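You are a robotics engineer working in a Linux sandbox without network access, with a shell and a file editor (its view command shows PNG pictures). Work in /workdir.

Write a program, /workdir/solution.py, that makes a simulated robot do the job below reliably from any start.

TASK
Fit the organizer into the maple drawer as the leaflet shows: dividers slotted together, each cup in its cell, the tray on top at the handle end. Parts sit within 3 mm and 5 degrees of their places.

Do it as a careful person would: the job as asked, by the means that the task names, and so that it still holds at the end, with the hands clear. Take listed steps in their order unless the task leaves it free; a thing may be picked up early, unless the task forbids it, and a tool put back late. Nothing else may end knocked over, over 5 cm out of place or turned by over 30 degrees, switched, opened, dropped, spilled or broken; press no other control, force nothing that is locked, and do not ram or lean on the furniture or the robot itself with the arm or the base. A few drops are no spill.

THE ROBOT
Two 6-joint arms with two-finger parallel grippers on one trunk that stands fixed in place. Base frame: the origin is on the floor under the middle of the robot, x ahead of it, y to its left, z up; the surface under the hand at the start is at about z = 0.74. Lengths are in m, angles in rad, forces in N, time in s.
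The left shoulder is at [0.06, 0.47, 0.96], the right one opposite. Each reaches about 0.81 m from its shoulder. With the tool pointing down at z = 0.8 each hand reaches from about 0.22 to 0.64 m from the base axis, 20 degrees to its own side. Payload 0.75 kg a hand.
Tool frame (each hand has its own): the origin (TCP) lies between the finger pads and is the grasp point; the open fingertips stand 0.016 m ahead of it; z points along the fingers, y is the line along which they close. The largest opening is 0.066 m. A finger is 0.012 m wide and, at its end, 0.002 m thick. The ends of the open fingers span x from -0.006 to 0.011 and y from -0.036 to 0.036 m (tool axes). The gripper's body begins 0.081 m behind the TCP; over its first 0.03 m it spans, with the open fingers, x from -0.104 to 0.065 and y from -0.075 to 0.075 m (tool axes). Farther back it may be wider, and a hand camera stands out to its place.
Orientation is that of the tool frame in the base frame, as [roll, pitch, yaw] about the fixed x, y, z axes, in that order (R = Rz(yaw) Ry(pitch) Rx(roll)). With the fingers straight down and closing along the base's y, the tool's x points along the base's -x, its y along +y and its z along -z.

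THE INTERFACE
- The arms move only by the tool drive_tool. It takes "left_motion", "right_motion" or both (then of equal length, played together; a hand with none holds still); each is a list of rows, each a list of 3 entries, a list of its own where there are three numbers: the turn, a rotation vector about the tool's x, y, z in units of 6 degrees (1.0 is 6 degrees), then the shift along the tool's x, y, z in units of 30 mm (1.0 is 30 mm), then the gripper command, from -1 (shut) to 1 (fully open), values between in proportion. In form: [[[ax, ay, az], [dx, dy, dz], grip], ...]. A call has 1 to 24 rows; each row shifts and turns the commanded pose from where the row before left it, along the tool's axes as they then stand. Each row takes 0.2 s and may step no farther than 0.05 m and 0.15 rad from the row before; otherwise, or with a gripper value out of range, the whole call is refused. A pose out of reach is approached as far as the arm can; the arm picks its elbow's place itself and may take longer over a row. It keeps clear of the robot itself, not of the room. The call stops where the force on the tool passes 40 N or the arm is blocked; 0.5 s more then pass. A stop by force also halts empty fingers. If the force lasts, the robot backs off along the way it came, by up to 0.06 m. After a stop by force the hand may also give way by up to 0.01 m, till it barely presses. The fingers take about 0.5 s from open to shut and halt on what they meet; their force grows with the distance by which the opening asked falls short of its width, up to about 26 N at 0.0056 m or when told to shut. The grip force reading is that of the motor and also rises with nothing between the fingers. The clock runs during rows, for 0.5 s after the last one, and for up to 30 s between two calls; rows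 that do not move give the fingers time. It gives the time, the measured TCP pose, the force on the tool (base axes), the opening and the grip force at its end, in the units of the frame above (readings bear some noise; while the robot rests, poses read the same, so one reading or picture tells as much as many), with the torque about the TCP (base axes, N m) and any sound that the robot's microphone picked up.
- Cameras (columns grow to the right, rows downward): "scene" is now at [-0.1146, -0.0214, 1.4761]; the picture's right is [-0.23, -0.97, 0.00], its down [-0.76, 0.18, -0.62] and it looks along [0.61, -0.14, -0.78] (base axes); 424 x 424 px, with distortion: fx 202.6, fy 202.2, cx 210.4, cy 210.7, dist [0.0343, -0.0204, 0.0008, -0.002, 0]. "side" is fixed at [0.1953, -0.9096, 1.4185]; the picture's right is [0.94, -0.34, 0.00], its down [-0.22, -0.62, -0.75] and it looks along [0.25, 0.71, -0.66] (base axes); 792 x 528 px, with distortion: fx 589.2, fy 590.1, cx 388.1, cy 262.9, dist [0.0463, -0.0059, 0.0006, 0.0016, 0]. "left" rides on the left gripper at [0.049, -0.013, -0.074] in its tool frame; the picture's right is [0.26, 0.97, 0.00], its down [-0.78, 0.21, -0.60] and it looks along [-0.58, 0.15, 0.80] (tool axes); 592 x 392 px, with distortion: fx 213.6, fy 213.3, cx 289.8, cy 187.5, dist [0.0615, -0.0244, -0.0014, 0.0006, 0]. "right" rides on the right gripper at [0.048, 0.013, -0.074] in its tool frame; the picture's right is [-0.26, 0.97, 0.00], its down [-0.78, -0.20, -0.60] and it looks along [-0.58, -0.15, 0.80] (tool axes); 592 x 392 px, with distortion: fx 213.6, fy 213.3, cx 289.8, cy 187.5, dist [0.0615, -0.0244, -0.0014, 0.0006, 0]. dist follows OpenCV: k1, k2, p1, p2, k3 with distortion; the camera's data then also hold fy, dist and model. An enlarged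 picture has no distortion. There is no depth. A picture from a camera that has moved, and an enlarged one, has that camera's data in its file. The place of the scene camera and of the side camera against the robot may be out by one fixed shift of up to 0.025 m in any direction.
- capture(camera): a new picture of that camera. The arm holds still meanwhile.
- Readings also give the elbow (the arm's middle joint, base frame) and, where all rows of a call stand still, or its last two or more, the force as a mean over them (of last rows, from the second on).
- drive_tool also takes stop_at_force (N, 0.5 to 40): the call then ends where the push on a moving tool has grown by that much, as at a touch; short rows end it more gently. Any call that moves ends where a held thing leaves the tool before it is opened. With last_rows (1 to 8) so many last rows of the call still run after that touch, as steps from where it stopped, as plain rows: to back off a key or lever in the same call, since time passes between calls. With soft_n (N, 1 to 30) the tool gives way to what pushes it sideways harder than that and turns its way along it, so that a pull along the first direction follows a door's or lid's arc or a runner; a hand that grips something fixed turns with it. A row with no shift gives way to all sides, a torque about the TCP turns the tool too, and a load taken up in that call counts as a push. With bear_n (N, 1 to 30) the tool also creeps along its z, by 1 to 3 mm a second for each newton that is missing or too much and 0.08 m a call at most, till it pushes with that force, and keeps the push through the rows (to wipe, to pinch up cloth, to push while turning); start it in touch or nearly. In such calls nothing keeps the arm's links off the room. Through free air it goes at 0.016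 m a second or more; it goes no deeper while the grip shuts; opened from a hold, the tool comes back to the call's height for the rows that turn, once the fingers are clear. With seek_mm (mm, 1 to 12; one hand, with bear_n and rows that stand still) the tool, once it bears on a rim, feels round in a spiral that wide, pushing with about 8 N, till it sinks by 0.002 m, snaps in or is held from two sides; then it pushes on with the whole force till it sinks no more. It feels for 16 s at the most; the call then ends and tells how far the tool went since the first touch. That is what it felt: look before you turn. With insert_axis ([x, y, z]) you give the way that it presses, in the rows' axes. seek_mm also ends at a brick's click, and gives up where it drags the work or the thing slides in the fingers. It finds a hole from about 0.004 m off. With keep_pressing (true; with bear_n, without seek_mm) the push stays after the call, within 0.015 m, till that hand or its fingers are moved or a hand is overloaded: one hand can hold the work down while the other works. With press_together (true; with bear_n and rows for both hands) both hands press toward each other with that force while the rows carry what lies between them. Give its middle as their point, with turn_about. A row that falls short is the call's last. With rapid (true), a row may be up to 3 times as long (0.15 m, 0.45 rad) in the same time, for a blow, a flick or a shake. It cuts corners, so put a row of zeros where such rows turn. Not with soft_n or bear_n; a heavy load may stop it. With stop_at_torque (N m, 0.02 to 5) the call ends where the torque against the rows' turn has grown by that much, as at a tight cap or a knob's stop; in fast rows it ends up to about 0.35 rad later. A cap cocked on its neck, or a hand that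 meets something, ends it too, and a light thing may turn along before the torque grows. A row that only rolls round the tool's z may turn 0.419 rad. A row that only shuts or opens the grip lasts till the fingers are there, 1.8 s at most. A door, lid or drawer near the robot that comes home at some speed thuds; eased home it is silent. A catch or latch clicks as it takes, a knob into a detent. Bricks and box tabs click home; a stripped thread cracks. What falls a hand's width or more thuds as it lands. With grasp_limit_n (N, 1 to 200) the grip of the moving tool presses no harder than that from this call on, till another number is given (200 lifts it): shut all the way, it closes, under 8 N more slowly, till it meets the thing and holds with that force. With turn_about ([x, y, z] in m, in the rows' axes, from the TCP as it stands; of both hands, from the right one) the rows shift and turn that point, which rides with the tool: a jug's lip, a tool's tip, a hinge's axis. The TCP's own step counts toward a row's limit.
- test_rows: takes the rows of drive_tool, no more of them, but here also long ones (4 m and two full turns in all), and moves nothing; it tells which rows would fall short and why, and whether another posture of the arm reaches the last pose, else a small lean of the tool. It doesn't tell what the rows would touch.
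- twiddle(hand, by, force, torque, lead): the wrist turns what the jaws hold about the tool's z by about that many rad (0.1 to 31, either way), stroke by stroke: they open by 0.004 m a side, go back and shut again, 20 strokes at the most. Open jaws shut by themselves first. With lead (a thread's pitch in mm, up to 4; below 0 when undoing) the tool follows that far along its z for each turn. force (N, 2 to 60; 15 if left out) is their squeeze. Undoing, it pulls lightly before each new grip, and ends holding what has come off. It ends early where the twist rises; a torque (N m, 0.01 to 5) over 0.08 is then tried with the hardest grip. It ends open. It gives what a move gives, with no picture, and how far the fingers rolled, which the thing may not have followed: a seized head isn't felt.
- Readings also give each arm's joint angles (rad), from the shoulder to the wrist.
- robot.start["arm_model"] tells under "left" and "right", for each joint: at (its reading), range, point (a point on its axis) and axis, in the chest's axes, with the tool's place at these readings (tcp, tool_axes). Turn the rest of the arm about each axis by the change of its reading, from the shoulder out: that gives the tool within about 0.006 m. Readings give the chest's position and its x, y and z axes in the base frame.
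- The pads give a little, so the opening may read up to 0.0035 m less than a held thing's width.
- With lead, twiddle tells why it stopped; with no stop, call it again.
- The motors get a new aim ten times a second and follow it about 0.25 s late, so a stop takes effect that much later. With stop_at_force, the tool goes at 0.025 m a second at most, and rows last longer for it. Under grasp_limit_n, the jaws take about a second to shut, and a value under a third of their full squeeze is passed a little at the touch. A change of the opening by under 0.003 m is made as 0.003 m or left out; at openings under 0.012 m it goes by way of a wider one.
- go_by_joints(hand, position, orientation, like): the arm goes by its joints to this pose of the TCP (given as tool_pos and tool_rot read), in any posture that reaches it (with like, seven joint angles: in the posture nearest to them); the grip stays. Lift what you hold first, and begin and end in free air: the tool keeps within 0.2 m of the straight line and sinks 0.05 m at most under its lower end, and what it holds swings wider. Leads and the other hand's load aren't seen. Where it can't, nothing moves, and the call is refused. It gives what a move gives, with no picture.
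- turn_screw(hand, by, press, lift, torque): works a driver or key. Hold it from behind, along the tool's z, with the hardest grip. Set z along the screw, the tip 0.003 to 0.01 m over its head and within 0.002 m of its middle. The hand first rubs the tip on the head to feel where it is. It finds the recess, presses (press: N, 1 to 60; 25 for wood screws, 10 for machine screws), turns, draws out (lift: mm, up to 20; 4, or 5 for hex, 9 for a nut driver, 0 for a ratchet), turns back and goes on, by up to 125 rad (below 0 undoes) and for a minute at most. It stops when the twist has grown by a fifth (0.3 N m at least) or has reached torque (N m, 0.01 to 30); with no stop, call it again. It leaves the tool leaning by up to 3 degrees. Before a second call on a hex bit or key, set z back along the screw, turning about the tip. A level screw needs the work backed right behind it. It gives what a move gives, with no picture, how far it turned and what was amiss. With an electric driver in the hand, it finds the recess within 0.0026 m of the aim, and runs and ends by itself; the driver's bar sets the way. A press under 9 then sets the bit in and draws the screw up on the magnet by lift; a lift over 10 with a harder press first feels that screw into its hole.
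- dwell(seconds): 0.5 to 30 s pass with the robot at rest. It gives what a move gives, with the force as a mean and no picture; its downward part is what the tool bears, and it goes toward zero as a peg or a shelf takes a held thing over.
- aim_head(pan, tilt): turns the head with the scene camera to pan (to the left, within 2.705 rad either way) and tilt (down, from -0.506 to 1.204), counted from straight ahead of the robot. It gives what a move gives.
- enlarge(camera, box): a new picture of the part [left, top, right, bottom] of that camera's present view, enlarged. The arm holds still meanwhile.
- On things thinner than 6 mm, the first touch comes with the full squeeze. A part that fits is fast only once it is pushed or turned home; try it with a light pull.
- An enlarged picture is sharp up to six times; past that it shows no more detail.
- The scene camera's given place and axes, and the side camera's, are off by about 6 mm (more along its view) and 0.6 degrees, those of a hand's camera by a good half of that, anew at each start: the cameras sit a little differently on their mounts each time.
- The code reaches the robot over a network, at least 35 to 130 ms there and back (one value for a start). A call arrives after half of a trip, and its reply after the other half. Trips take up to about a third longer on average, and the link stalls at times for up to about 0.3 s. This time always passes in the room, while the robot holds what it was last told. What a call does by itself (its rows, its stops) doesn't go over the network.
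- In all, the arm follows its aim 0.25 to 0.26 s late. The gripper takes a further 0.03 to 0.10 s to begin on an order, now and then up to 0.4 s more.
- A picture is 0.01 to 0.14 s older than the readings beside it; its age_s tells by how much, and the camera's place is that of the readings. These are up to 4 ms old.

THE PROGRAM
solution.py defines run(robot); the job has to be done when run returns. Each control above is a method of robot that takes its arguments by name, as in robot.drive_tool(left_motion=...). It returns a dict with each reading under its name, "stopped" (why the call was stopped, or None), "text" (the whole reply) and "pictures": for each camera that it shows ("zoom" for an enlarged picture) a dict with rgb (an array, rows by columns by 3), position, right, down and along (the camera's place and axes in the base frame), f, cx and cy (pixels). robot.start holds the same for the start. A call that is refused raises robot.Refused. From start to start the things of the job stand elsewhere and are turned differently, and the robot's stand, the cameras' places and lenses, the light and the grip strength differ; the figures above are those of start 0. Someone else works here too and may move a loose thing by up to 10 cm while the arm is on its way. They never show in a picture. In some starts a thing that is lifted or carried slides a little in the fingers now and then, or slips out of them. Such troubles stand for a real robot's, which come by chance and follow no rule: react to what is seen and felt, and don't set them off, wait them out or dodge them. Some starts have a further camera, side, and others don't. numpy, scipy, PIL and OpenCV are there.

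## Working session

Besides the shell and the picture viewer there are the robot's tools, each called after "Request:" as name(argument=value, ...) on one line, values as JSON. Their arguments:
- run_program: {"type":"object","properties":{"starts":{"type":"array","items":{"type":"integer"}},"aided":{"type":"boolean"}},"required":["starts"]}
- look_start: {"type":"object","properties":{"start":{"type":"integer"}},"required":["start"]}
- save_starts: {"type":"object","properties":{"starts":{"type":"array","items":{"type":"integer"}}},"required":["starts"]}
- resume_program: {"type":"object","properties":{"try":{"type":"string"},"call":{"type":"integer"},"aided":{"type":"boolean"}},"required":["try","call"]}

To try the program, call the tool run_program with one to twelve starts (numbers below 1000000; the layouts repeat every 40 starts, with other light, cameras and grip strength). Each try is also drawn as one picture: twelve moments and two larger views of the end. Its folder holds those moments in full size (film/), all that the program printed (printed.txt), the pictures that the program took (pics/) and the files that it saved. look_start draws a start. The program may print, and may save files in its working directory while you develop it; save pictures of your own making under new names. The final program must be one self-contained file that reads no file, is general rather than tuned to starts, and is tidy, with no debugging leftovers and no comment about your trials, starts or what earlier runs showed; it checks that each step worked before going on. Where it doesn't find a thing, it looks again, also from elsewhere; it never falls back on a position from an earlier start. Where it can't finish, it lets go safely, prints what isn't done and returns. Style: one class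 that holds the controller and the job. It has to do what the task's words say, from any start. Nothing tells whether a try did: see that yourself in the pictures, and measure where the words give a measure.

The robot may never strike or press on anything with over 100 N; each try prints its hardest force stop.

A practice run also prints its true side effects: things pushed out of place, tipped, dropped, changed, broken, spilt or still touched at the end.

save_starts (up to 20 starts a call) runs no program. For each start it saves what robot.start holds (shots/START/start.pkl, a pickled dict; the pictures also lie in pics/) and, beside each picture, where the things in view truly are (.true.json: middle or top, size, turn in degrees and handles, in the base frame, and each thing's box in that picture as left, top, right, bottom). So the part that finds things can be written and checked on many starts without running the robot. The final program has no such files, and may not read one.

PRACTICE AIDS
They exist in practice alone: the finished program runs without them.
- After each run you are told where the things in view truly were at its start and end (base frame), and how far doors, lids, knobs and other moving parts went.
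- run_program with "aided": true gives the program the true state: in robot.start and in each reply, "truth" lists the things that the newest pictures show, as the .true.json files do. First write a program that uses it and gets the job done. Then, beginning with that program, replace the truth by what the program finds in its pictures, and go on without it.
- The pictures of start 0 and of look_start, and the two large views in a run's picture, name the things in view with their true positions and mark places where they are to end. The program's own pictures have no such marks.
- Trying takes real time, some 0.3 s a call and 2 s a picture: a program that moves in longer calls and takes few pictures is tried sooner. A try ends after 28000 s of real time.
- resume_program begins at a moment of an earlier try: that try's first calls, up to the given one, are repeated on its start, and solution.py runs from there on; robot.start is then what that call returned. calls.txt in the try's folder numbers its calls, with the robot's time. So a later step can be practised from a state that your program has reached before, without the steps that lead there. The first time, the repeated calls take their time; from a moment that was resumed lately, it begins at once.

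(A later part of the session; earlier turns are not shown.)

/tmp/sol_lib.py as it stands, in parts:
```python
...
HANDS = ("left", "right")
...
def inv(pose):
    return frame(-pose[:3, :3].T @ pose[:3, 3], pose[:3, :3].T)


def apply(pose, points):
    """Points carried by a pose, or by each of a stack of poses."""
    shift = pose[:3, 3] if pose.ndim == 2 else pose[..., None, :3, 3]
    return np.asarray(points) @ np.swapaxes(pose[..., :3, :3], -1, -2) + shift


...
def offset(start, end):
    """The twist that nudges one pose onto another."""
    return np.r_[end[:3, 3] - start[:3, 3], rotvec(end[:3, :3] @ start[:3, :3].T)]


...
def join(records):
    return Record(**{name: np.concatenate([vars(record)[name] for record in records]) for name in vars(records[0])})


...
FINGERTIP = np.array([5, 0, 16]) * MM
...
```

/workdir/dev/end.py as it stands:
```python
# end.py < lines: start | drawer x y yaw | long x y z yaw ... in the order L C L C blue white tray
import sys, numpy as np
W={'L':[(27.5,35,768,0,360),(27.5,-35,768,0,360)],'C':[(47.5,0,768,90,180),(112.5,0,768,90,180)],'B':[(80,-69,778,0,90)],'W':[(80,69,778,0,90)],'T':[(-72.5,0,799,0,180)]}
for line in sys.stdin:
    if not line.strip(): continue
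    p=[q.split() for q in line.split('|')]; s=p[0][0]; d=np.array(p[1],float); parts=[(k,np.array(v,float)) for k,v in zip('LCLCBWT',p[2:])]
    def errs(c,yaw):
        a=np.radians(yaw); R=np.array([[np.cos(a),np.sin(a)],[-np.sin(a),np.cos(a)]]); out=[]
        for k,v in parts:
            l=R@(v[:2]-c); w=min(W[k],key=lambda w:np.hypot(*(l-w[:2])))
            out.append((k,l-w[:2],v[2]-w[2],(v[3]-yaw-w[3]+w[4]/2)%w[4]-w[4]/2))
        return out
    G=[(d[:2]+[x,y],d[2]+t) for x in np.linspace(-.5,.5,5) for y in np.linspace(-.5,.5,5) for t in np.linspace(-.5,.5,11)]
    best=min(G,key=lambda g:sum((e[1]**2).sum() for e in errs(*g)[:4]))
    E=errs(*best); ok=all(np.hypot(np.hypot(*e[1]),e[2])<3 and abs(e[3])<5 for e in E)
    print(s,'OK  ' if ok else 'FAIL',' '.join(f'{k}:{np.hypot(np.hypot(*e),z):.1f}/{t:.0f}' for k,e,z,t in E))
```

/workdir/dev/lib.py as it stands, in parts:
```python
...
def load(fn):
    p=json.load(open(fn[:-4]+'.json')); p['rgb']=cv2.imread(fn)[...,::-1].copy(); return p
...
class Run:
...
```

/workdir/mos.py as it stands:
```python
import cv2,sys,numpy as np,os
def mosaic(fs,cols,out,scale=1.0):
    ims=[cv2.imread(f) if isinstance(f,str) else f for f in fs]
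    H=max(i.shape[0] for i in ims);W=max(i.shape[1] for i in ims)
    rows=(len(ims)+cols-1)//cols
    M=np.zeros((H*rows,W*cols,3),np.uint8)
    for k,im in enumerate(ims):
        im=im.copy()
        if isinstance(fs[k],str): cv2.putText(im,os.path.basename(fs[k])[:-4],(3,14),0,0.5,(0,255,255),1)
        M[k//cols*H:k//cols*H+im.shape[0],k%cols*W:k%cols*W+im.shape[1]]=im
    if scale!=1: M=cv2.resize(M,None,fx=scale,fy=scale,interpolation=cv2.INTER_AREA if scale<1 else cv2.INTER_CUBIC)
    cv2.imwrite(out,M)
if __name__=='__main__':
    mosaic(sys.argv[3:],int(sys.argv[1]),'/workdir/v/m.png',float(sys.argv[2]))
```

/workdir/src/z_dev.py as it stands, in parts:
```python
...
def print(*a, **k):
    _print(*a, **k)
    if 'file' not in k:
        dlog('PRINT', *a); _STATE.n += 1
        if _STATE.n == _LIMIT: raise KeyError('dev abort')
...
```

```bash
cd /workdir && cat > /tmp/e.txt <<'E'
221|577 -60 -93|611 -89 768 -93|575 -107 768 177|541 -86 768 -93|572 -173 768 177|505 -137 778 -94|642 -144 778 178|581 11 799 87
222|553 -74 -87|589 -99 768 -87|556 -121 768 -177|519 -103 768 -87|559 -186 768 -177|486 -157 778 -176|626 -149 778 -177|550 0 799 -87
224|487 35 -82|526 12 768 -82|494 -12 768 8|457 3 768 -82|502 -77 768 -172|429 -53 778 -82|567 -35 778 -82|478 107 799 -83
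225|409 -192 -90|443 -220 768 -90|409 -239 768 0|373 -220 768 -90|409 -305 768 180|339 -272 778 -180|478 -271 778 -90|408 -119 799 -90
226|496 -117 -93|529 -146 768 -93|494 -164 768 177|459 -142 768 -93|491 -229 768 177|423 -194 778 87|561 -199 778 88|499 -44 799 88
227|519 -121 -84|556 -144 768 -84|523 -168 768 -174|487 -151 768 -84|530 -233 768 -174|457 -207 778 -84|595 -194 778 96|510 -47 799 96
228|449 -174 -90|484 -201 768 -90|449 -221 768 0|414 -201 768 -90|449 -286 768 0|379 -252 778 -89|518 -253 778 -90|448 -100 799 -90
229|437 -167 -104|464 -202 768 -104|425 -213 768 166|396 -186 768 -104|410 -276 768 -14|349 -227 778 -104|484 -261 778 -14|454 -96 799 76
230|474 -65 -95|506 -95 768 -95|469 -112 768 175|437 -89 768 -95|464 -177 768 175|398 -138 778 175|537 -152 778 -94|482 9 799 85
231|495 -38 177|466 -71 768 177|448 -35 768 -93|470 -1 768 176|383 -31 768 87|420 36 778 -95|412 -102 778 -4|567 -41 799 -3
232|540 -74 -92|574 -102 768 -92|539 -122 768 178|504 -100 768 -92|537 -187 768 178|468 -151 778 178|605 -157 778 -1|543 0 799 -92
E
cat /tmp/e.txt >> dev/ends.txt; python dev/end.py < /tmp/e.txt; cut -c1-230 runs/026_start223/dev.txt | sed -n '/INSTALL \[.first cross/,$p' | head -90
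```

```text
221 OK   L:0.1/-0 C:0.5/-0 L:0.1/-0 C:0.6/-0 B:0.4/-1 W:1.1/1 T:1.5/-0
222 OK   L:0.2/-0 C:0.6/-0 L:0.4/-0 C:0.2/-0 B:2.3/1 W:0.5/-0 T:1.7/-0
224 OK   L:0.2/0 C:0.5/0 L:0.6/0 C:0.3/0 B:0.8/0 W:0.9/0 T:0.4/-0
225 OK   L:0.7/-0 C:0.8/-0 L:0.6/-0 C:0.3/-0 B:0.9/-0 W:1.0/-0 T:0.8/-0
226 OK   L:0.6/-0 C:0.6/-0 L:0.6/-0 C:0.4/-0 B:0.6/-0 W:0.4/0 T:0.3/0
227 OK   L:0.3/0 C:0.4/0 L:0.7/0 C:0.6/0 B:0.9/0 W:0.9/0 T:1.8/0
228 OK   L:0.0/0 C:0.0/0 L:0.0/0 C:0.0/0 B:1.8/1 W:0.5/0 T:1.4/0
229 OK   L:0.1/-0 C:0.4/-0 L:0.5/-0 C:0.3/-0 B:2.2/-0 W:0.8/-0 T:0.7/-0
230 OK   L:0.3/0 C:0.6/0 L:0.5/0 C:0.2/0 B:0.4/0 W:2.1/1 T:2.5/0
231 OK   L:0.1/0 C:0.1/0 L:0.2/-1 C:0.2/0 B:0.3/-2 W:0.5/-1 T:1.4/0
232 OK   L:0.5/-0 C:0.6/-0 L:0.6/-0 C:0.5/-0 B:1.5/-0 W:2.2/0 T:1.9/-0
[189] INSTALL ['first cross divider'] t=347.5
[190]     mv l n9 d2.0 err [ 0.1 -0.1  0.3] q [-2  0 -1  3  1 -4] w 0.0661
[190]     travel left 5.6s [ 0.44 -0.17  1.63  0.08  1.63  0.43]
[190]     jaws left 0.066 0.0661
[191]     mv r n5 d2.7 err [-0.4 -0.1  0.9] q [-2 -1 -1  2  3 -4] w 0.0661
[191]     travel right 2.6s [-0.49 -0.06  1.82  0.86  1.94 -1.02]
[191]     jaws right 0.066 0.0661
[194]   look 1.7s slr rack:88/89/100 fcd:86/69/96 scd:96/91/86 = 0.91 [427, 427] inn [-0.2  0.1  0.   0.   0.   0.1]  
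[194] PLAN first cross divider 2.0s cost 4.6 left tip [50.  0. 17.] z [-0.42  0.   -0.91] w 6 > tip [-60.   0.  17.] z [ 0.  0. -1.] w 6 at [ 0.47 -0.02  0.91]
[194] GRASP ['first cross divider', 'left'] t=357.3
[195]     jaws left 0.026 0.026
[196]     mv l n16 d322.0 err [-0.6 -0.6 -0.7] q [ 1 -3  8  3 -7  4] w 0.026
[196]     travel left 3.6s [ 0.46  1.01  0.77 -0.02  1.82  0.05]
[199]   look 2.8s slr rack:80/86/94 fcd:68/85/91 scd:89/92/91 = 0.85 [315, 315] inn [0.2 0.1 0.  0.  0.  0. ]  
[200]     mv l n4 d29.3 err [ 0.6 -1.3  2.4] q [ 0 -1 -7  5  6 -3] w 0.026
[203]   look 1.2s slr rack:77/87/100 fcd:63/71/96 scd:89/79/86 = 0.86 [278, 279] inn [-0. -0.  0.  0.  0. -0.]  
[204]     mv l n4 d33.0 err [ 0.7 -0.2  1.4] q [ 0 -6  5 -1 -6  0] w 0.026
[207]   look 2.5s slr rack:79/80/100 fcd:66/69/93 scd:84/78/92 = 0.85 [255, 251] inn [0.  0.1 0.  0.  0.  0.1]  
[208]     jaws left 0.0 0.0053
[209]     mv l n10 d119.3 err [-0.2 -0.9 -0. ] q [ 1  2 -4  3  3  5] w 0.005
[209] PLAN first cross divider 1.2s cost 5.9 left tip [51. -0. 18.] z [-0.42  0.   -0.91] w 0 > tip [-60.   0.  17.] z [ 0.09  0.   -1.  ] w 6 at [ 0.3  -0.01  0.91]
[209] HAND_OVER ['first cross divider'] t=379.3
[211]     mv l n21 d270.1 err [-1.  -0.2 -1. ] q [ 1  3 -1  1  3  2] w 0.0048
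[211]     travel left 8.5s [0.84 0.47 1.37 0.48 1.3  2.34]
[214]   look 1.9s slr fcd:70/22/3 = 0.32 [-37, -3] inn [-8.5 -0.9 -7.6 -0.1  7.6  0.6]  
[214]   look 14.2s slr fcd:73/20/9 = 0.34 [4, -31, -38, -21, -38, 3, -38, -36, -29, -29, 0, -36, -38, -21, -36] inn [ 0.1 -0.3 -0.3  0.1 -0.2  0.2]  
[214] GRASP ['first cross divider', 'right'] t=386.8
[215]     jaws right 0.026 0.026
[217]     mv r n25 d387.6 err [0.  0.7 1.2] q [  5  -3  -2 -11  -3   4] w 0.026
[217]     travel right 9.6s [0.84 0.55 1.04 0.27 1.77 2.47]
[220]   look 1.6s slr fcd:67/20/9 = 0.32 [1, 1] inn [ 0.8 -0.1 -0.1 -0.1 -0.2  0.2]  
[220]   look 5.2s slr fcd:61/21/9 = 0.30 [-5, -33, -38, -23, -31, -2, -37, -35, -16, -27, 0, -36, -34, -19, -32] inn [-0.  -0.1 -0.  -0.  -0.1  0.1]  
[221]     mv r n4 d30.4 err [0.7 0.9 1.6] q [  1   4 -12  -3   8   2] w 0.026
[224]   look 0.8s slr fcd:65/22/4 = 0.30 [-2, -8] inn [ 0.3 -0.4 -0.6 -0.1 -0.3  0.5]  
[224]   look 11.1s slr fcd:60/19/10 = 0.30 [-6, -38, -36, -18, -31, -3, -36, -32, -16, -24, -6, -32, -34, -19, -31] inn [-0.2  0.2  0.1 -0.1  0.2 -0.2]  
[224] PRINT first cross divider: it isn't seen in the hand
[225]     mv r n6 d59.9 err [-0.4  0.2 -0.5] q [ 0 -1  4  1 -3  2] w 0.026
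[227]     mv r n25 d377.0 err [-1.3  0.2 -0.9] q [-2  1  7  2  4 -5] w 0.026
[227]     travel right 11.2s [-0.49 -0.06  1.82  0.86  1.94 -1.02]
[228]     jaws right 0.066 0.0661
[228] INSTALL ['first cross divider'] t=427.8
[228] PLAN first cross divider 1.5s cost 6.1 left tip [54. -0. 34.] z [-0.3   0.01 -0.95] w 0 > tip [-60.   0.  17.] z [ 0.09  0.   -1.  ] w 6 at [ 0.31 -0.03  0.96]
[228] HAND_OVER ['first cross divider'] t=427.8
[229]     mv l n6 d57.2 err [-0.5  0.3 -0.7] q [ 2 -1  4 -4 -3  4] w 0.0048
[229]     travel left 3.6s [1.   0.28 1.43 0.15 1.15 2.51]
[232]   look 1.6s slr fcd:18/8/68 = 0.31 [13, -22] inn [ 0.6  1.  -0.5  0.4  0.4 -1.1]  
[232]   look 18.0s slr fcd:3/44/68 = 0.36 [-20, -24, -12, 7, 11, 12, -24, -24, 17, -2, -11, -10, 8, 11, 14] inn [124.2   0.2 -60.1  -0.2 -93.    0.2]  
[232] GRASP ['first cross divider', 'right'] t=430.5
[233]     jaws right 0.026 0.026
[235]     mv r n26 d368.0 err [ 1.3  2.  -0.1] q [-1  4 -6  2 -5 -2] w 0.026
[235]     travel right 10.8s [ 1.01  0.27  1.25 -0.01  1.6   2.63]
[238]   look 1.3s slr fcd:53/3/6 = 0.20 [-39, -20] inn [  9.4   0.3 -41.4   0.2   2.5   0. ]  
[238]   look 12.1s slr fcd:58/5/6 = 0.23 [-20, -35, -40, -29, -29, -23, -10, -20, -31, -27, -23, -31, -38, -24, -34] inn [-25.    1.9 -12.3   0.9   1.6  -0.5]  
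[238] PRINT first cross divider: it isn't seen in the hand
[240]     mv r n26 d370.1 err [-0.9  0.6  0.6] q [-1 -5  4  2 -1 -1] w 0.026
[240]     travel right 14.8s [-0.49 -0.06  1.82  0.86  1.94 -1.02]
[241]     jaws right 0.066 0.0661
[241] INSTALL ['first cross divider'] t=468.0
[241] PLAN first cross divider 1.5s cost 5.8 left tip [41.  0. 78.] z [-0.25 -0.   -0.97] w 0 > tip [-60.   0.  17.] z [ 0.09  0.   -1.  ] w 6 at [0.31 0.01 0.93]
[241] HAND_OVER ['first cross divider'] t=468.0
[242]     mv l n5 d27.8 err [-0.2 -0.4 -0.9] q [ 1  2  0 -1 -1  2] w 0.0048
[242]     travel left 2.9s [1.01 0.32 1.27 0.06 1.39 2.56]
[245]   look 1.7s slr fcd:12/1/3 = 0.05 [-39, -39] inn [ 0.  0. -0. -0. -0. -0.]  
[245]   look 16.8s slr fcd:8/8/90 = 0.35 [-38, -9, -34, -8, -44, -36, -55, -32, -11, -44, -16, -1, 4, 0, 15] inn [60.8 -0.7 18.3 -0.5 54.1  0.1]  
[245] PRINT first cross divider: it isn't seen in the hand
[245]     jaws right 0.066 0.0661
[245] INSTALL ['first cross divider'] t=470.4
[245] PLAN first cross divider 0.9s cost 5.8 left tip [41.  0. 78.] z [-0.25 -0.   -0.97] w 0 > tip [-60.   0.  17.] z [ 0.09  0.   -1.  ] w 6 at [0.31 0.01 0.93]
[245] HAND_OVER ['first cross divider'] t=470.4
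[246]     mv l n3 d1.6 err [-0.4 -0.5 -0.4] q [ 2  2 -2 -1  1  1] w 0.0048
[246]     travel left 8.6s [1.01 0.32 1.27 0.06 1.39 2.56]
[249] PRINT first cross divider: the first cross divider is the other way round
[249]     jaws right 0.066 0.0661
[249] INSTALL ['first cross divider'] t=480.5
[249] PLAN first cross divider 0.8s cost 6.6 left tip [-26.   1. -45.] z [0.34 0.01 0.94] w 0 > tip [ 0.  0. 17.] z [ 0.09  0.   -1.  ] w 6 at [0.34 0.07 1.  ]
[249] HAND_OVER ['first cross divider'] t=480.5
[252]     mv l n38 d102.9 err [ 0.2  0.6 -1.8] q [-1  2 -1 -6 -1 -2] w 0.0048
[252]     travel left 16.5s [ 0.44  0.81  1.32  1.53  1.96 -1.69]
[255]   look 0.6s slr fcd:1/7/5 = 0.04 [-42, -42] inn [ 0.  0. -0.  0.  0. -0.]  
[255]   look 4.8s slr fcd:4/5/24 = 0.10 [-42, -38, -47, -35, -47, -36, -36, -41, -25, -46, -35, -43, -45, -41, -45] inn [-67.8  -0.7 -14.8   0.8 -45.8   0.1]  
[255] PRINT first cross divider: it isn't seen in the hand
[255]     jaws right 0.066 0.0661
[255] INSTALL ['first cross divider'] t=495.4
[255] PLAN first cross divider 1.0s cost 6.6 left tip [-26.   1. -45.] z [0.34 0.01 0.94] w 0 > tip [ 0.  0. 17.] z [ 0.09  0.   -1.  ] w 6 at [0.34 0.07 1.  ]
[255] HAND_OVER ['first cross divider'] t=495.4
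[256]     mv l n3 d2.9 err [-1.1  0.6 -0.2] q [ 0 -3  8 -2  0 -1] w 0.0048
[256]     travel left 6.0s [ 0.44  0.81  1.32  1.53  1.96 -1.69]
[259]   look 0.6s slr fcd:5/5/12 = 0.07 [-37, -37] inn [ 0.  0. -0. -0.  0.  0.]  
[259]   look 5.7s slr fcd:3/0/21 = 0.08 [-37, -39, -44, -37, -49, -33, -38, -38, -29, -43, -37, -46, -45, -41, -45] inn [-67.8  -0.7 -14.8   0.8 -45.8   0.1]  
[259] PRINT first cross divider: it isn't seen in the hand
```

View /workdir/runs/026_start223/film.png

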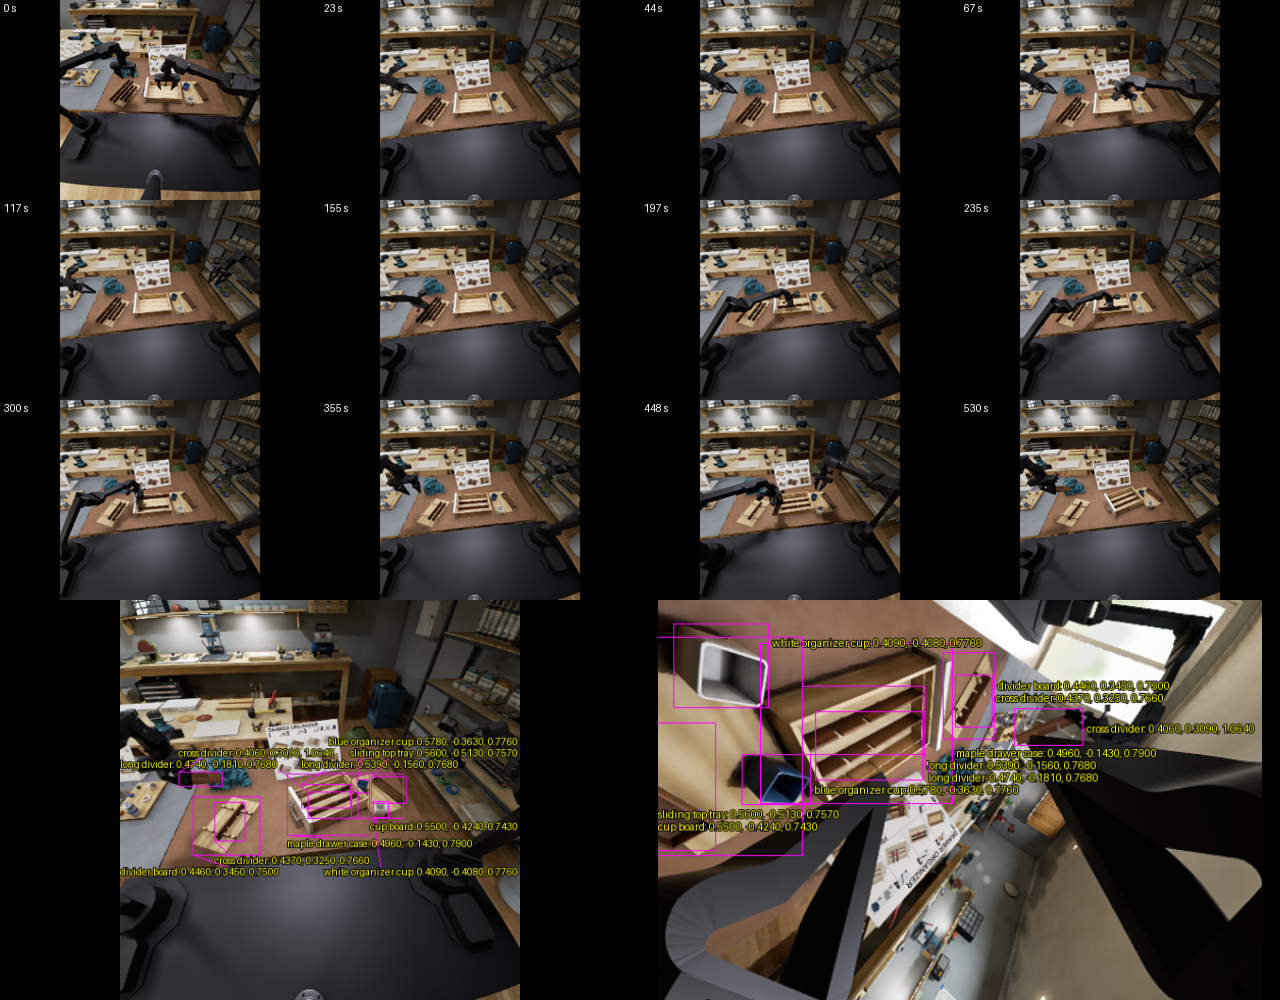

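View /workdir/runs/026_start223/fit214.jpg

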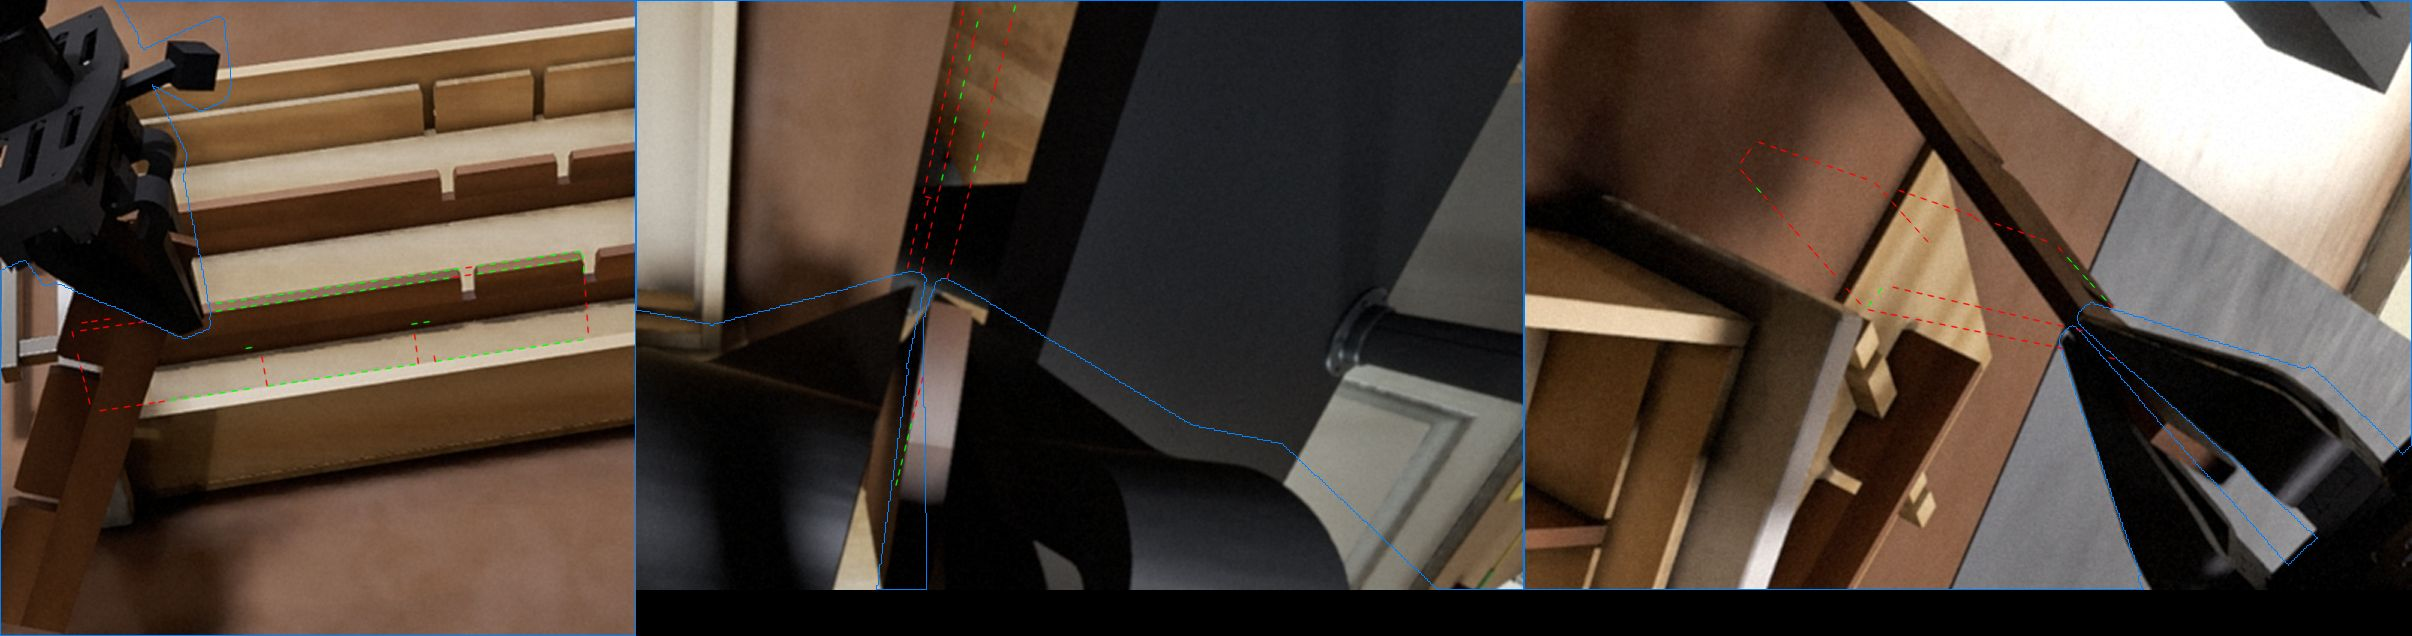

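```bash
cd /workdir && cut -c1-230 runs/026_start223/dev.txt | sed -n '/^\[259\] PRINT/,$p' | head -40; cut -c1-200 runs/026_start223/dev.txt | grep "look\|slack" | head -34
```

```text
[259] PRINT first cross divider: it isn't seen in the hand
[259]     jaws right 0.066 0.0661
[259] INSTALL ['first cross divider'] t=502.2
[259] PLAN first cross divider 2.3s cost 6.6 left tip [-26.   1. -45.] z [0.34 0.01 0.94] w 0 > tip [ 0.  0. 17.] z [ 0.09  0.   -1.  ] w 6 at [0.34 0.07 1.  ]
[259] HAND_OVER ['first cross divider'] t=502.2
[260]     mv l n3 d1.3 err [-0.5 -0.6  1.5] q [ 1 -5  4  3 -3  2] w 0.0048
[260]     travel left 6.3s [ 0.44  0.81  1.32  1.53  1.96 -1.69]
[263]   look 1.0s slr fcd:0/7/9 = 0.05 [-38, -38] inn [-0.  0. -0. -0.  0. -0.]  
[263]   look 10.5s slr fcd:4/0/26 = 0.10 [-38, -40, -47, -35, -49, -34, -40, -36, -27, -40, -37, -46, -45, -43, -47] inn [-67.8  -0.7 -14.8   0.8 -45.8   0.1]  
[263] PRINT first cross divider: it isn't seen in the hand
[263]     jaws right 0.066 0.0661
[263] INSTALL ['first cross divider'] t=509.4
[263] PLAN first cross divider 2.1s cost 6.6 left tip [-26.   1. -45.] z [0.34 0.01 0.94] w 0 > tip [ 0.  0. 17.] z [ 0.09  0.   -1.  ] w 6 at [0.34 0.07 1.  ]
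[263] HAND_OVER ['first cross divider'] t=509.4
[264]     mv l n3 d0.9 err [ 0.2 -0.  -0.5] q [ 0  0  0 -2 -2 -1] w 0.0048
[264]     travel left 6.5s [ 0.44  0.81  1.32  1.53  1.96 -1.69]
[267]   look 1.2s slr fcd:2/7/9 = 0.06 [-39, -39] inn [ 0.  0.  0. -0. -0.  0.]  
[267]   look 10.8s slr fcd:4/0/24 = 0.10 [-39, -43, -45, -34, -46, -36, -41, -38, -25, -41, -36, -48, -44, -42, -46] inn [-67.8  -0.7 -14.8   0.8 -45.8   0.1]  
[267] PRINT first cross divider: it isn't seen in the hand
[267]     jaws right 0.066 0.0661
[267] SET_DOWN ['first cross divider'] t=516.9
[269]     mv l n20 d234.6 err [ 0.1 -0.4 -0.4] q [ 0  4 -3  2  3 -2] w 0.0048
[269]     travel left 12.6s [ 0.44 -0.17  1.63  0.08  1.63  0.43]
[269]     jaws right 0.066 0.0661
[269] PRINT Not done: first cross divider, second cross divider, white cup, blue cup, tray
[8]   look 1.1s s D:94 = 0.91 [189] inn [ 0.46 -0.02  0.74]  
[9]   look 1.2s l D:86 = 0.82 [55] inn [17.4 -0.5  0.  -0.   0.  -0.1]  
[11]   look 0.6s l D:82 = 0.79 [50] inn [ 3.3  2.4  0.  -0.   0.   0. ]  
[13]   look 0.6s l D:87 = 0.84 [68] inn [ 1.2  1.7 -0.   0.  -0.  -0. ]  
[15]   look 0.3s l D:91 = 0.88 [90] inn [ 2.1 -1.9 -0.1  0.  -0.   0. ]  
[16]   slack [-2.  3. -8. 27. -9. -6.] mount [-0.9  1.1  2.4 -0.3 -0.  -0. ] trim [[2.0, -6.0, 3.0, -1.0, -2.0, -0.0], [-0.0, -4.0, -2.0, 2.0, -0.0, -0.0]]
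[17]   look 0.8s r D:80 = 0.77 [48] inn [-0.9  0.7  0.  -0.  -0.   0.1]  
[20]   look 0.4s r D:86 = 0.82 [69] inn [-0.4  0.8  0.  -0.  -0.   0.1]  
[22]   look 0.6s r D:93 = 0.90 [79] inn [-0.1 -2.   0.  -0.  -0.  -0.3]  
[24]   look 0.9s r D:81 = 0.78 [125] inn [-1.3  0.3  0.   0.  -0.   0. ]  
[27]   look 0.8s r D:91 = 0.87 [92] inn [ 0.3  0.  -0.   0.  -0.  -0. ]  
[29]   slack [ -5.  -1.   5.  18. -24. -46.] mount [ 3.5 -0.6  0.8  0.1  0.1 -0. ] trim [[-1.0, -9.0, 2.0, 3.0, 0.0, -1.0], [0.0, -2.0, -1.0, -2.0, 0.0, -2.0]]
[37]   look 8.9s slr rack:87/84/100 fld:94/83/94 sld:69/88/80 fcd:83/83/98 scd:94/89/100 = 0.87 [492] inn [0.45 0.34 0.74]  
[42]   look 5.3s slr wc:96/88/89 = 0.90 [130, 130] inn [ 0.35 -0.29  0.75]  
[47]   look 13.4s slr bc:88/96/88 = 0.90 [121, 125, 125, -45] inn [ 0.53 -0.28  0.74]  
[51]   look 6.9s slr tray:92/91/80 = 0.87 [133] inn [ 0.48 -0.42  0.74]  
[56]   look 11.2s slr rack:86/82/100 fld:88/83/95 sld:74/88/100 fcd:90/88/100 scd:93/88/100 = 0.86 [497, 496] inn [-0.  -0.3  0.   0.  -0.   0. ]  
[61]   look 5.0s slr rack:91/80/100 fld:85/84/92 sld:70/71/67 fcd:91/61/96 scd:83/62/98 = 0.88 [335, 325] inn [ 0.9  0.4  0.   0.  -0.  -0. ]  
[66]   look 10.1s slr rack:86/87/100 fld:82/68/87 sld:67/74/80 fcd:90/73/98 scd:80/62/98 = 0.89 [336, 335] inn [ 0.4  0.1 -0.   0.  -0.  -0. ]  
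[70]   look 9.1s slr rack:88/74/100 fld:85/58/79 sld:72/75/67 fcd:85/53/91 scd:81/57/90 = 0.85 [318, 321] inn [ 0.3  0.  -0.  -0.  -0.  -0. ]  
[78]   look 10.8s slr fld:85/56/83 D:86/93/93 = 0.74 [453, 437] inn [ 0.7 -0.5  0.4 -0.5 -0.  -0.4]  rel [ -2.3   2.6 117.6  -0.1   0.3   0.3] sd [0.2 0.2 0.3 0.2 0.1 0.1] 
[86]   look 3.1s slr fld:85/56/85 D:87/87/91 = 0.74 [421, 425] inn [-0.1 -0.2 -0.2  0.1 -0.2 -0.2]  rel [-0.2 -0.2 49.6  0.4 -0.3 -0.1] sd [0.2 0.2 0.3 0.2 0.1 0.1] 
[90]   look 5.3s slr fld:88/52/79 D:86/84/93 = 0.71 [395, 397] inn [ 0.2 -0.1  0.3 -0.2 -1.4  0.2]  rel [ 0.9  0.9 31.9  0.  -2.   0.1] sd [0.2 0.2 0.3 0.2 0.2 0.1] 
[94]   look 2.0s slr fld:89/57/80 D:87/86/93 = 0.74 [413, 413] inn [-0.1  0.1 -0.7 -0.1 -0.1 -0.1]  rel [-0.6 -0.8 43.7 -0.1  0.2  0.2] sd [0.2 0.2 0.3 0.2 0.2 0.1] 
[101]   look 3.8s slr fld:88/50/84 D:86/81/93 = 0.72 [377, 376] inn [-0.1  0.   0.4  0.3  0.4  0. ]  rel [-0.3  0.1 28.3  0.3  0.2 -0.1] sd [0.2 0.2 0.3 0.2 0.2 0.1] 
[105]   look 4.1s slr fld:89/53/72 D:86/79/92 = 0.70 [356, 360] inn [ 0.3 -0.   0.2  0.1 -0.   0.1]  rel [-0.6 -0.3 17.4  0.2  0.  -0.1] sd [0.2 0.2 0.3 0.2 0.2 0.1] 
[109]   look 4.7s slr fld:89/47/69 D:88/74/89 = 0.67 [354, 350, 357, 357] inn [-0.2  0.1 -0.1  0.1  0.1  0.2]  rel [-0.   0.5  9.5  0.3  0.1  0. ] sd [0.2 0.2 0.3 0.2 0.2 0.1] 
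[113]   look 10.2s slr fld:71/34/47 D:87/69/92 = 0.50 [331, 335, 334, 332] inn [-0.1 -0.  -0.2 -0.2 -0.4  0.1]  rel [ 0.4  0.5  1.8 -0.2 -0.6  0.1] sd [0.3 0.2 0.3 0.3 0.2 0.2] 
[120]   look 23.4s slr fld:97/90/84 D:93/90/94 = 0.89 [578, 584, 582] inn [-0.2 -2.5 -1.8 -3.6  0.6 -0.1]  rel [ 0.3 -2.  -0.1 -3.8  0.   0. ] sd [0.2 0.2 0.2 0.2 0.1 0.1] 
[125]   look 4.5s slr rack:87/79/97 sld:77/70/92 fcd:89/83/100 scd:97/93/93 = 0.86 [442, 442] inn [-0.1 -0.1  0.   0.  -0.   0. ]  
[131]   look 4.9s slr rack:84/77/100 sld:71/73/90 fcd:85/83/96 scd:94/59/96 = 0.84 [360, 360] inn [-0.4  0.   0.1  0.   0.   0. ]  
[135]   look 6.9s slr rack:82/81/97 sld:72/64/78 fcd:86/95/95 scd:95/92/94 = 0.84 [389, 390] inn [-0.  0.  0.  0. -0. -0.]  
[140]   look 5.6s slr rack:83/77/92 sld:70/64/100 fcd:86/97/98 scd:95/91/85 = 0.82 [355, 355] inn [ 0. -0.  0.  0.  0. -0.]  
[149]   look 11.5s slr sld:63/89/68 D:84/95/86 = 0.72 [404, 398] inn [-2.2  0.6 -0.9 -0.1  0.2 -0. ]  rel [ -1.3   0.1 117.    0.   -0.1   0.2] sd [0.2 0.2 0.2 0.2 0.1 0.1] 
```

```bash
cd /workdir/dev && cat > t56.py <<'E'
from lib import *
R=Run('026_start223')
for i,(n,k,r) in enumerate(R.L['log'],1):
    if n=='drive_tool' and 'left_motion' in k and (70<i<80 or 140<i<146 or 203<i<232): print(i,len(k['left_motion']),r['time_s'],r['left_tool_pos'],r['left_contact_force'],r['left_grip_width'],r['left_gripper_force'],r['stopped'])
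print(R.L['log'][210][2]['text'][:900])
print('--- in-hand innovations')
for d in sorted(os.listdir('../runs')):
    if not os.path.exists(f'../runs/{d}/log.pkl') or d<'018' or d[:3] in('021','022','023'): continue
    L=pickle.load(open(f'../runs/{d}/log.pkl','rb')); out=[]; gf=[]
    for sn in L['snaps']:
        if 'names' not in sn: continue
        n=sn['names'][0]
        if sn['pre']['parent'][n] in HANDS and sn['post']['parent'][n] in HANDS:
            a,b=sn['pre']['local'][n],sn['post']['local'][n]; t=offset(a,b); sw=np.degrees(t[4])
            tip=apply(inv(a),FINGERTIP/2)*1e3; sl=(apply(inv(b),FINGERTIP/2)*1e3-tip)
            if abs(sw)>4 or np.linalg.norm(sl)>4: out.append(f"{sn['call']}:{''.join(w[0] for w in n.split())} lever{np.hypot(*tip[:2]):.0f} sw{sw:.0f} sl{np.linalg.norm(sl):.0f}")
    gf=[max(r['left_gripper_force'],r['right_gripper_force']) for n,k,r in L['log'] if n=='drive_tool']
    print(d,'grip %.0f'%np.percentile(gf,80),out[:7])
E
python t56.py | cut -c1-250
```

```text
71 2 170.6 [0.4467, 0.3638, 0.7796] [-5.3, 1.1, 3.4] 0.0053 26.8 None
72 12 173.6 [0.446, 0.366, 0.8981] [-0.7, -0.6, -5.1] 0.0053 26.9 None
74 24 181.1 [0.4263, -0.0312, 0.8969] [-9.6, 11.7, -1.2] 0.0053 26.6 None
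75 1 181.9 [0.4263, -0.0313, 0.897] [-9.1, 11.9, -1.3] 0.0053 27.1 None
79 6 187.1 [0.4228, -0.0371, 0.8596] [1.0, -1.5, 3.1] 0.0053 27.3 None
141 4 281.9 [0.38, 0.4385, 0.7754] [2.9, -0.9, -4.1] 0.026 0.0 None
142 2 283.1 [0.38, 0.4401, 0.7752] [5.0, -0.3, -0.7] 0.0053 27.0 None
143 12 286.1 [0.379, 0.443, 0.8925] [0.1, -0.9, -5.7] 0.0053 26.6 None
145 24 293.6 [0.4954, 0.0685, 0.8958] [-12.0, 10.0, -1.2] 0.0053 26.6 None
204 6 373.5 [0.4787, 0.2632, 0.7767] [10.6, -5.4, -2.8] 0.026 0.1 None
208 2 376.3 [0.4786, 0.2632, 0.7769] [10.3, -5.6, -0.1] 0.0053 26.6 None
209 12 379.3 [0.4787, 0.262, 0.8962] [0.5, 0.6, -3.8] 0.005 27.3 None
210 24 385.2 [0.3253, 0.0595, 0.9344] [6.8, -8.8, -0.7] 0.0048 27.6 None
211 5 386.8 [0.3144, 0.0512, 0.9383] [5.9, -6.0, -2.4] 0.0048 26.9 None
229 8 430.5 [0.3042, 0.0422, 0.9976] [6.9, -7.6, 0.6] 0.0048 27.3 None
time_s: 386.8
left_tool_pos: [0.3144, 0.0512, 0.9383]
left_tool_rot: [2.782, -0.29, -1.457]
left_contact_force: [5.9, -6.0, -2.4]
left_mean force: [6.51, -6.67, -1.42]
left_torque: [-0.01, -0.13, -0.07]
left_grip_width: 0.0048
left_gripper_force: 26.9
left_joint angles: [0.843, 0.475, 0.0, 1.374, 0.475, 1.307, 2.346]
left_elbow: [0.186, 0.3279, 1.2]
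right_tool_pos: [0.3409, -0.4617, 1.1018]
right_tool_rot: [2.194, 0.433, -2.752]
right_contact_force: [-0.4, -0.3, 0.0]
right_mean force: [-1.04, 1.08, 0.07]
right_torque: [0.01, -0.02, 0.02]
right_grip_width: 0.0661
right_gripper_force: 0.1
right_joint angles: [-0.494, -0.054, 0.0, 1.81, 0.859, 1.948, -1.018]
right_elbow: [0.098, -0.49, 1.2631]
left joints allow a turn about the tool's z of: [5.411, -0.698]
chest position: [-0.0, -0.0, 0.96]
chest axes: [[1.0, 0.0, 0.0], [0.0, 1.0, 0.0], [0.0, 0.0, 1.0]]
head pan, tilt: [-0.12, 0.848]
--- in-hand innovations
018_start114 grip 33 ['433:fcd lever6 sw1 sl4']
018_start87 grip 25 []
018_start94 grip 31 []
018_start96 grip 26 ['365:scd lever63 sw-4 sl1']
019_start101 grip 32 ['386:scd lever53 sw-5 sl1']
019_start118 grip 33 []
019_start85 grip 33 ['344:wc lever26 sw-1 sl5', '460:bc lever26 sw-1 sl5']
019_start98 grip 33 ['377:fcd lever2 sw0 sl4', '471:wc lever28 sw-7 sl7', '551:bc lever26 sw1 sl5']
020_start121 grip 28 ['518:bc lever2 sw-1 sl5']
020_start122 grip 33 []
020_start123 grip 33 ['81:fld lever43 sw4 sl1', '282:fcd lever54 sw-8 sl1', '458:wc lever17 sw-4 sl4']
020_start126 grip 28 []
020_start135 grip 21 []
020_start139 grip 31 ['101:fld lever54 sw-4 sl15', '413:scd lever63 sw-7 sl2']
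020_start153 grip 26 []
020_start156 grip 33 []
025_start208 grip 27 []
025_start209 grip 33 ['104:fld lever44 sw-1 sl5', '192:sld lever15 sw-1 sl4', '500:bc lever1 sw-3 sl5']
025_start210 grip 29 []
025_start212 grip 33 ['174:sld lever55 sw-8 sl2', '267:fcd lever54 sw-5 sl1', '382:scd lever55 sw-4 sl2']
025_start213 grip 33 ['354:scd lever53 sw-4 sl1']
025_start214 grip 33 ['83:fld lever43 sw1 sl18', '355:wc lever13 sw0 sl5', '449:bc lever8 sw-7 sl6']
025_start215 grip 33 []
025_start217 grip 21 ['293:fcd lever4 sw-1 sl5']
025_start218 grip 21 []
025_start219 grip 29 ['374:scd lever54 sw-5 sl23']
025_start220 grip 33 []
025_start241 grip 23 ['199:sld lever15 sw-4 sl7']
026_start221 grip 33 []
026_start222 grip 26 []
026_start223 grip 27 ['214:fcd lever56 sw8 sl16', '232:fcd lever58 sw-93 sl50', '238:fcd lever58 sw2 sl45', '238:fcd lever45 sw2 sl26', '245:fcd lever45 sw54 sl123', '255:fcd lever31 sw-46 sl30', '259:fcd lever31 sw-46 sl30']
026_start224 grip 28 []
026_start225 grip 33 []
026_start226 grip 23 ['141:fld lever15 sw-2 sl4', '451:wc lever2 sw-1 sl5', '524:bc lever16 sw-8 sl6']
026_start227 grip 33 []
026_start228 grip 25 ['192:sld lever14 sw-4 sl7']
026_start229 grip 32 []
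026_start230 grip 32 ['144:sld lever55 sw-5 sl1', '232:fcd lever94 sw-6 sl10', '320:scd lever95 sw-4 sl2', '416:wc lever2 sw-0 sl5', '482:bc lever3 sw-0 sl6']
026_start231 grip 33 ['256:fcd lever2 sw0 sl5', '277:fcd lever1 sw-2 sl4', '449:bc lever13 sw4 sl4']
026_start232 grip 33 ['82:fld lever53 sw-5 sl1', '177:sld lever44 sw-9 sl15', '268:fcd lever54 sw-5 sl11', '279:fcd lever52 sw1 sl5', '397:scd lever63 sw-4 sl2']
```

```bash
cd /workdir && ls && wc -l src/*.py && cat build.sh
```

```text
__pycache__
base.py
build.sh
dev
e1.py
e2.py
e3.py
e4.py
e5.py
final_v1.py
mk.sh
mkdrop.sh
mos.py
pics
reach.py
rect.py
runs
shots
solution.py
src
src_old10
src_old6
src_old7
src_old8
src_old9
start0
summ.py
v
   191 src/a_geom.py
   235 src/b_vision.py
    67 src/b_wsearch.py
   229 src/c_arm.py
   422 src/d_robot.py
   553 src/e_job.py
   108 src/z_dev.py
  1805 total
#!/bin/bash
# build.sh [final]
cd /workdir
if [ "$1" = final ]; then cat src/[a-y]_*.py > solution.py; else cat src/[a-z]_*.py > solution.py; fi
python -m py_compile solution.py && wc -l solution.py
```

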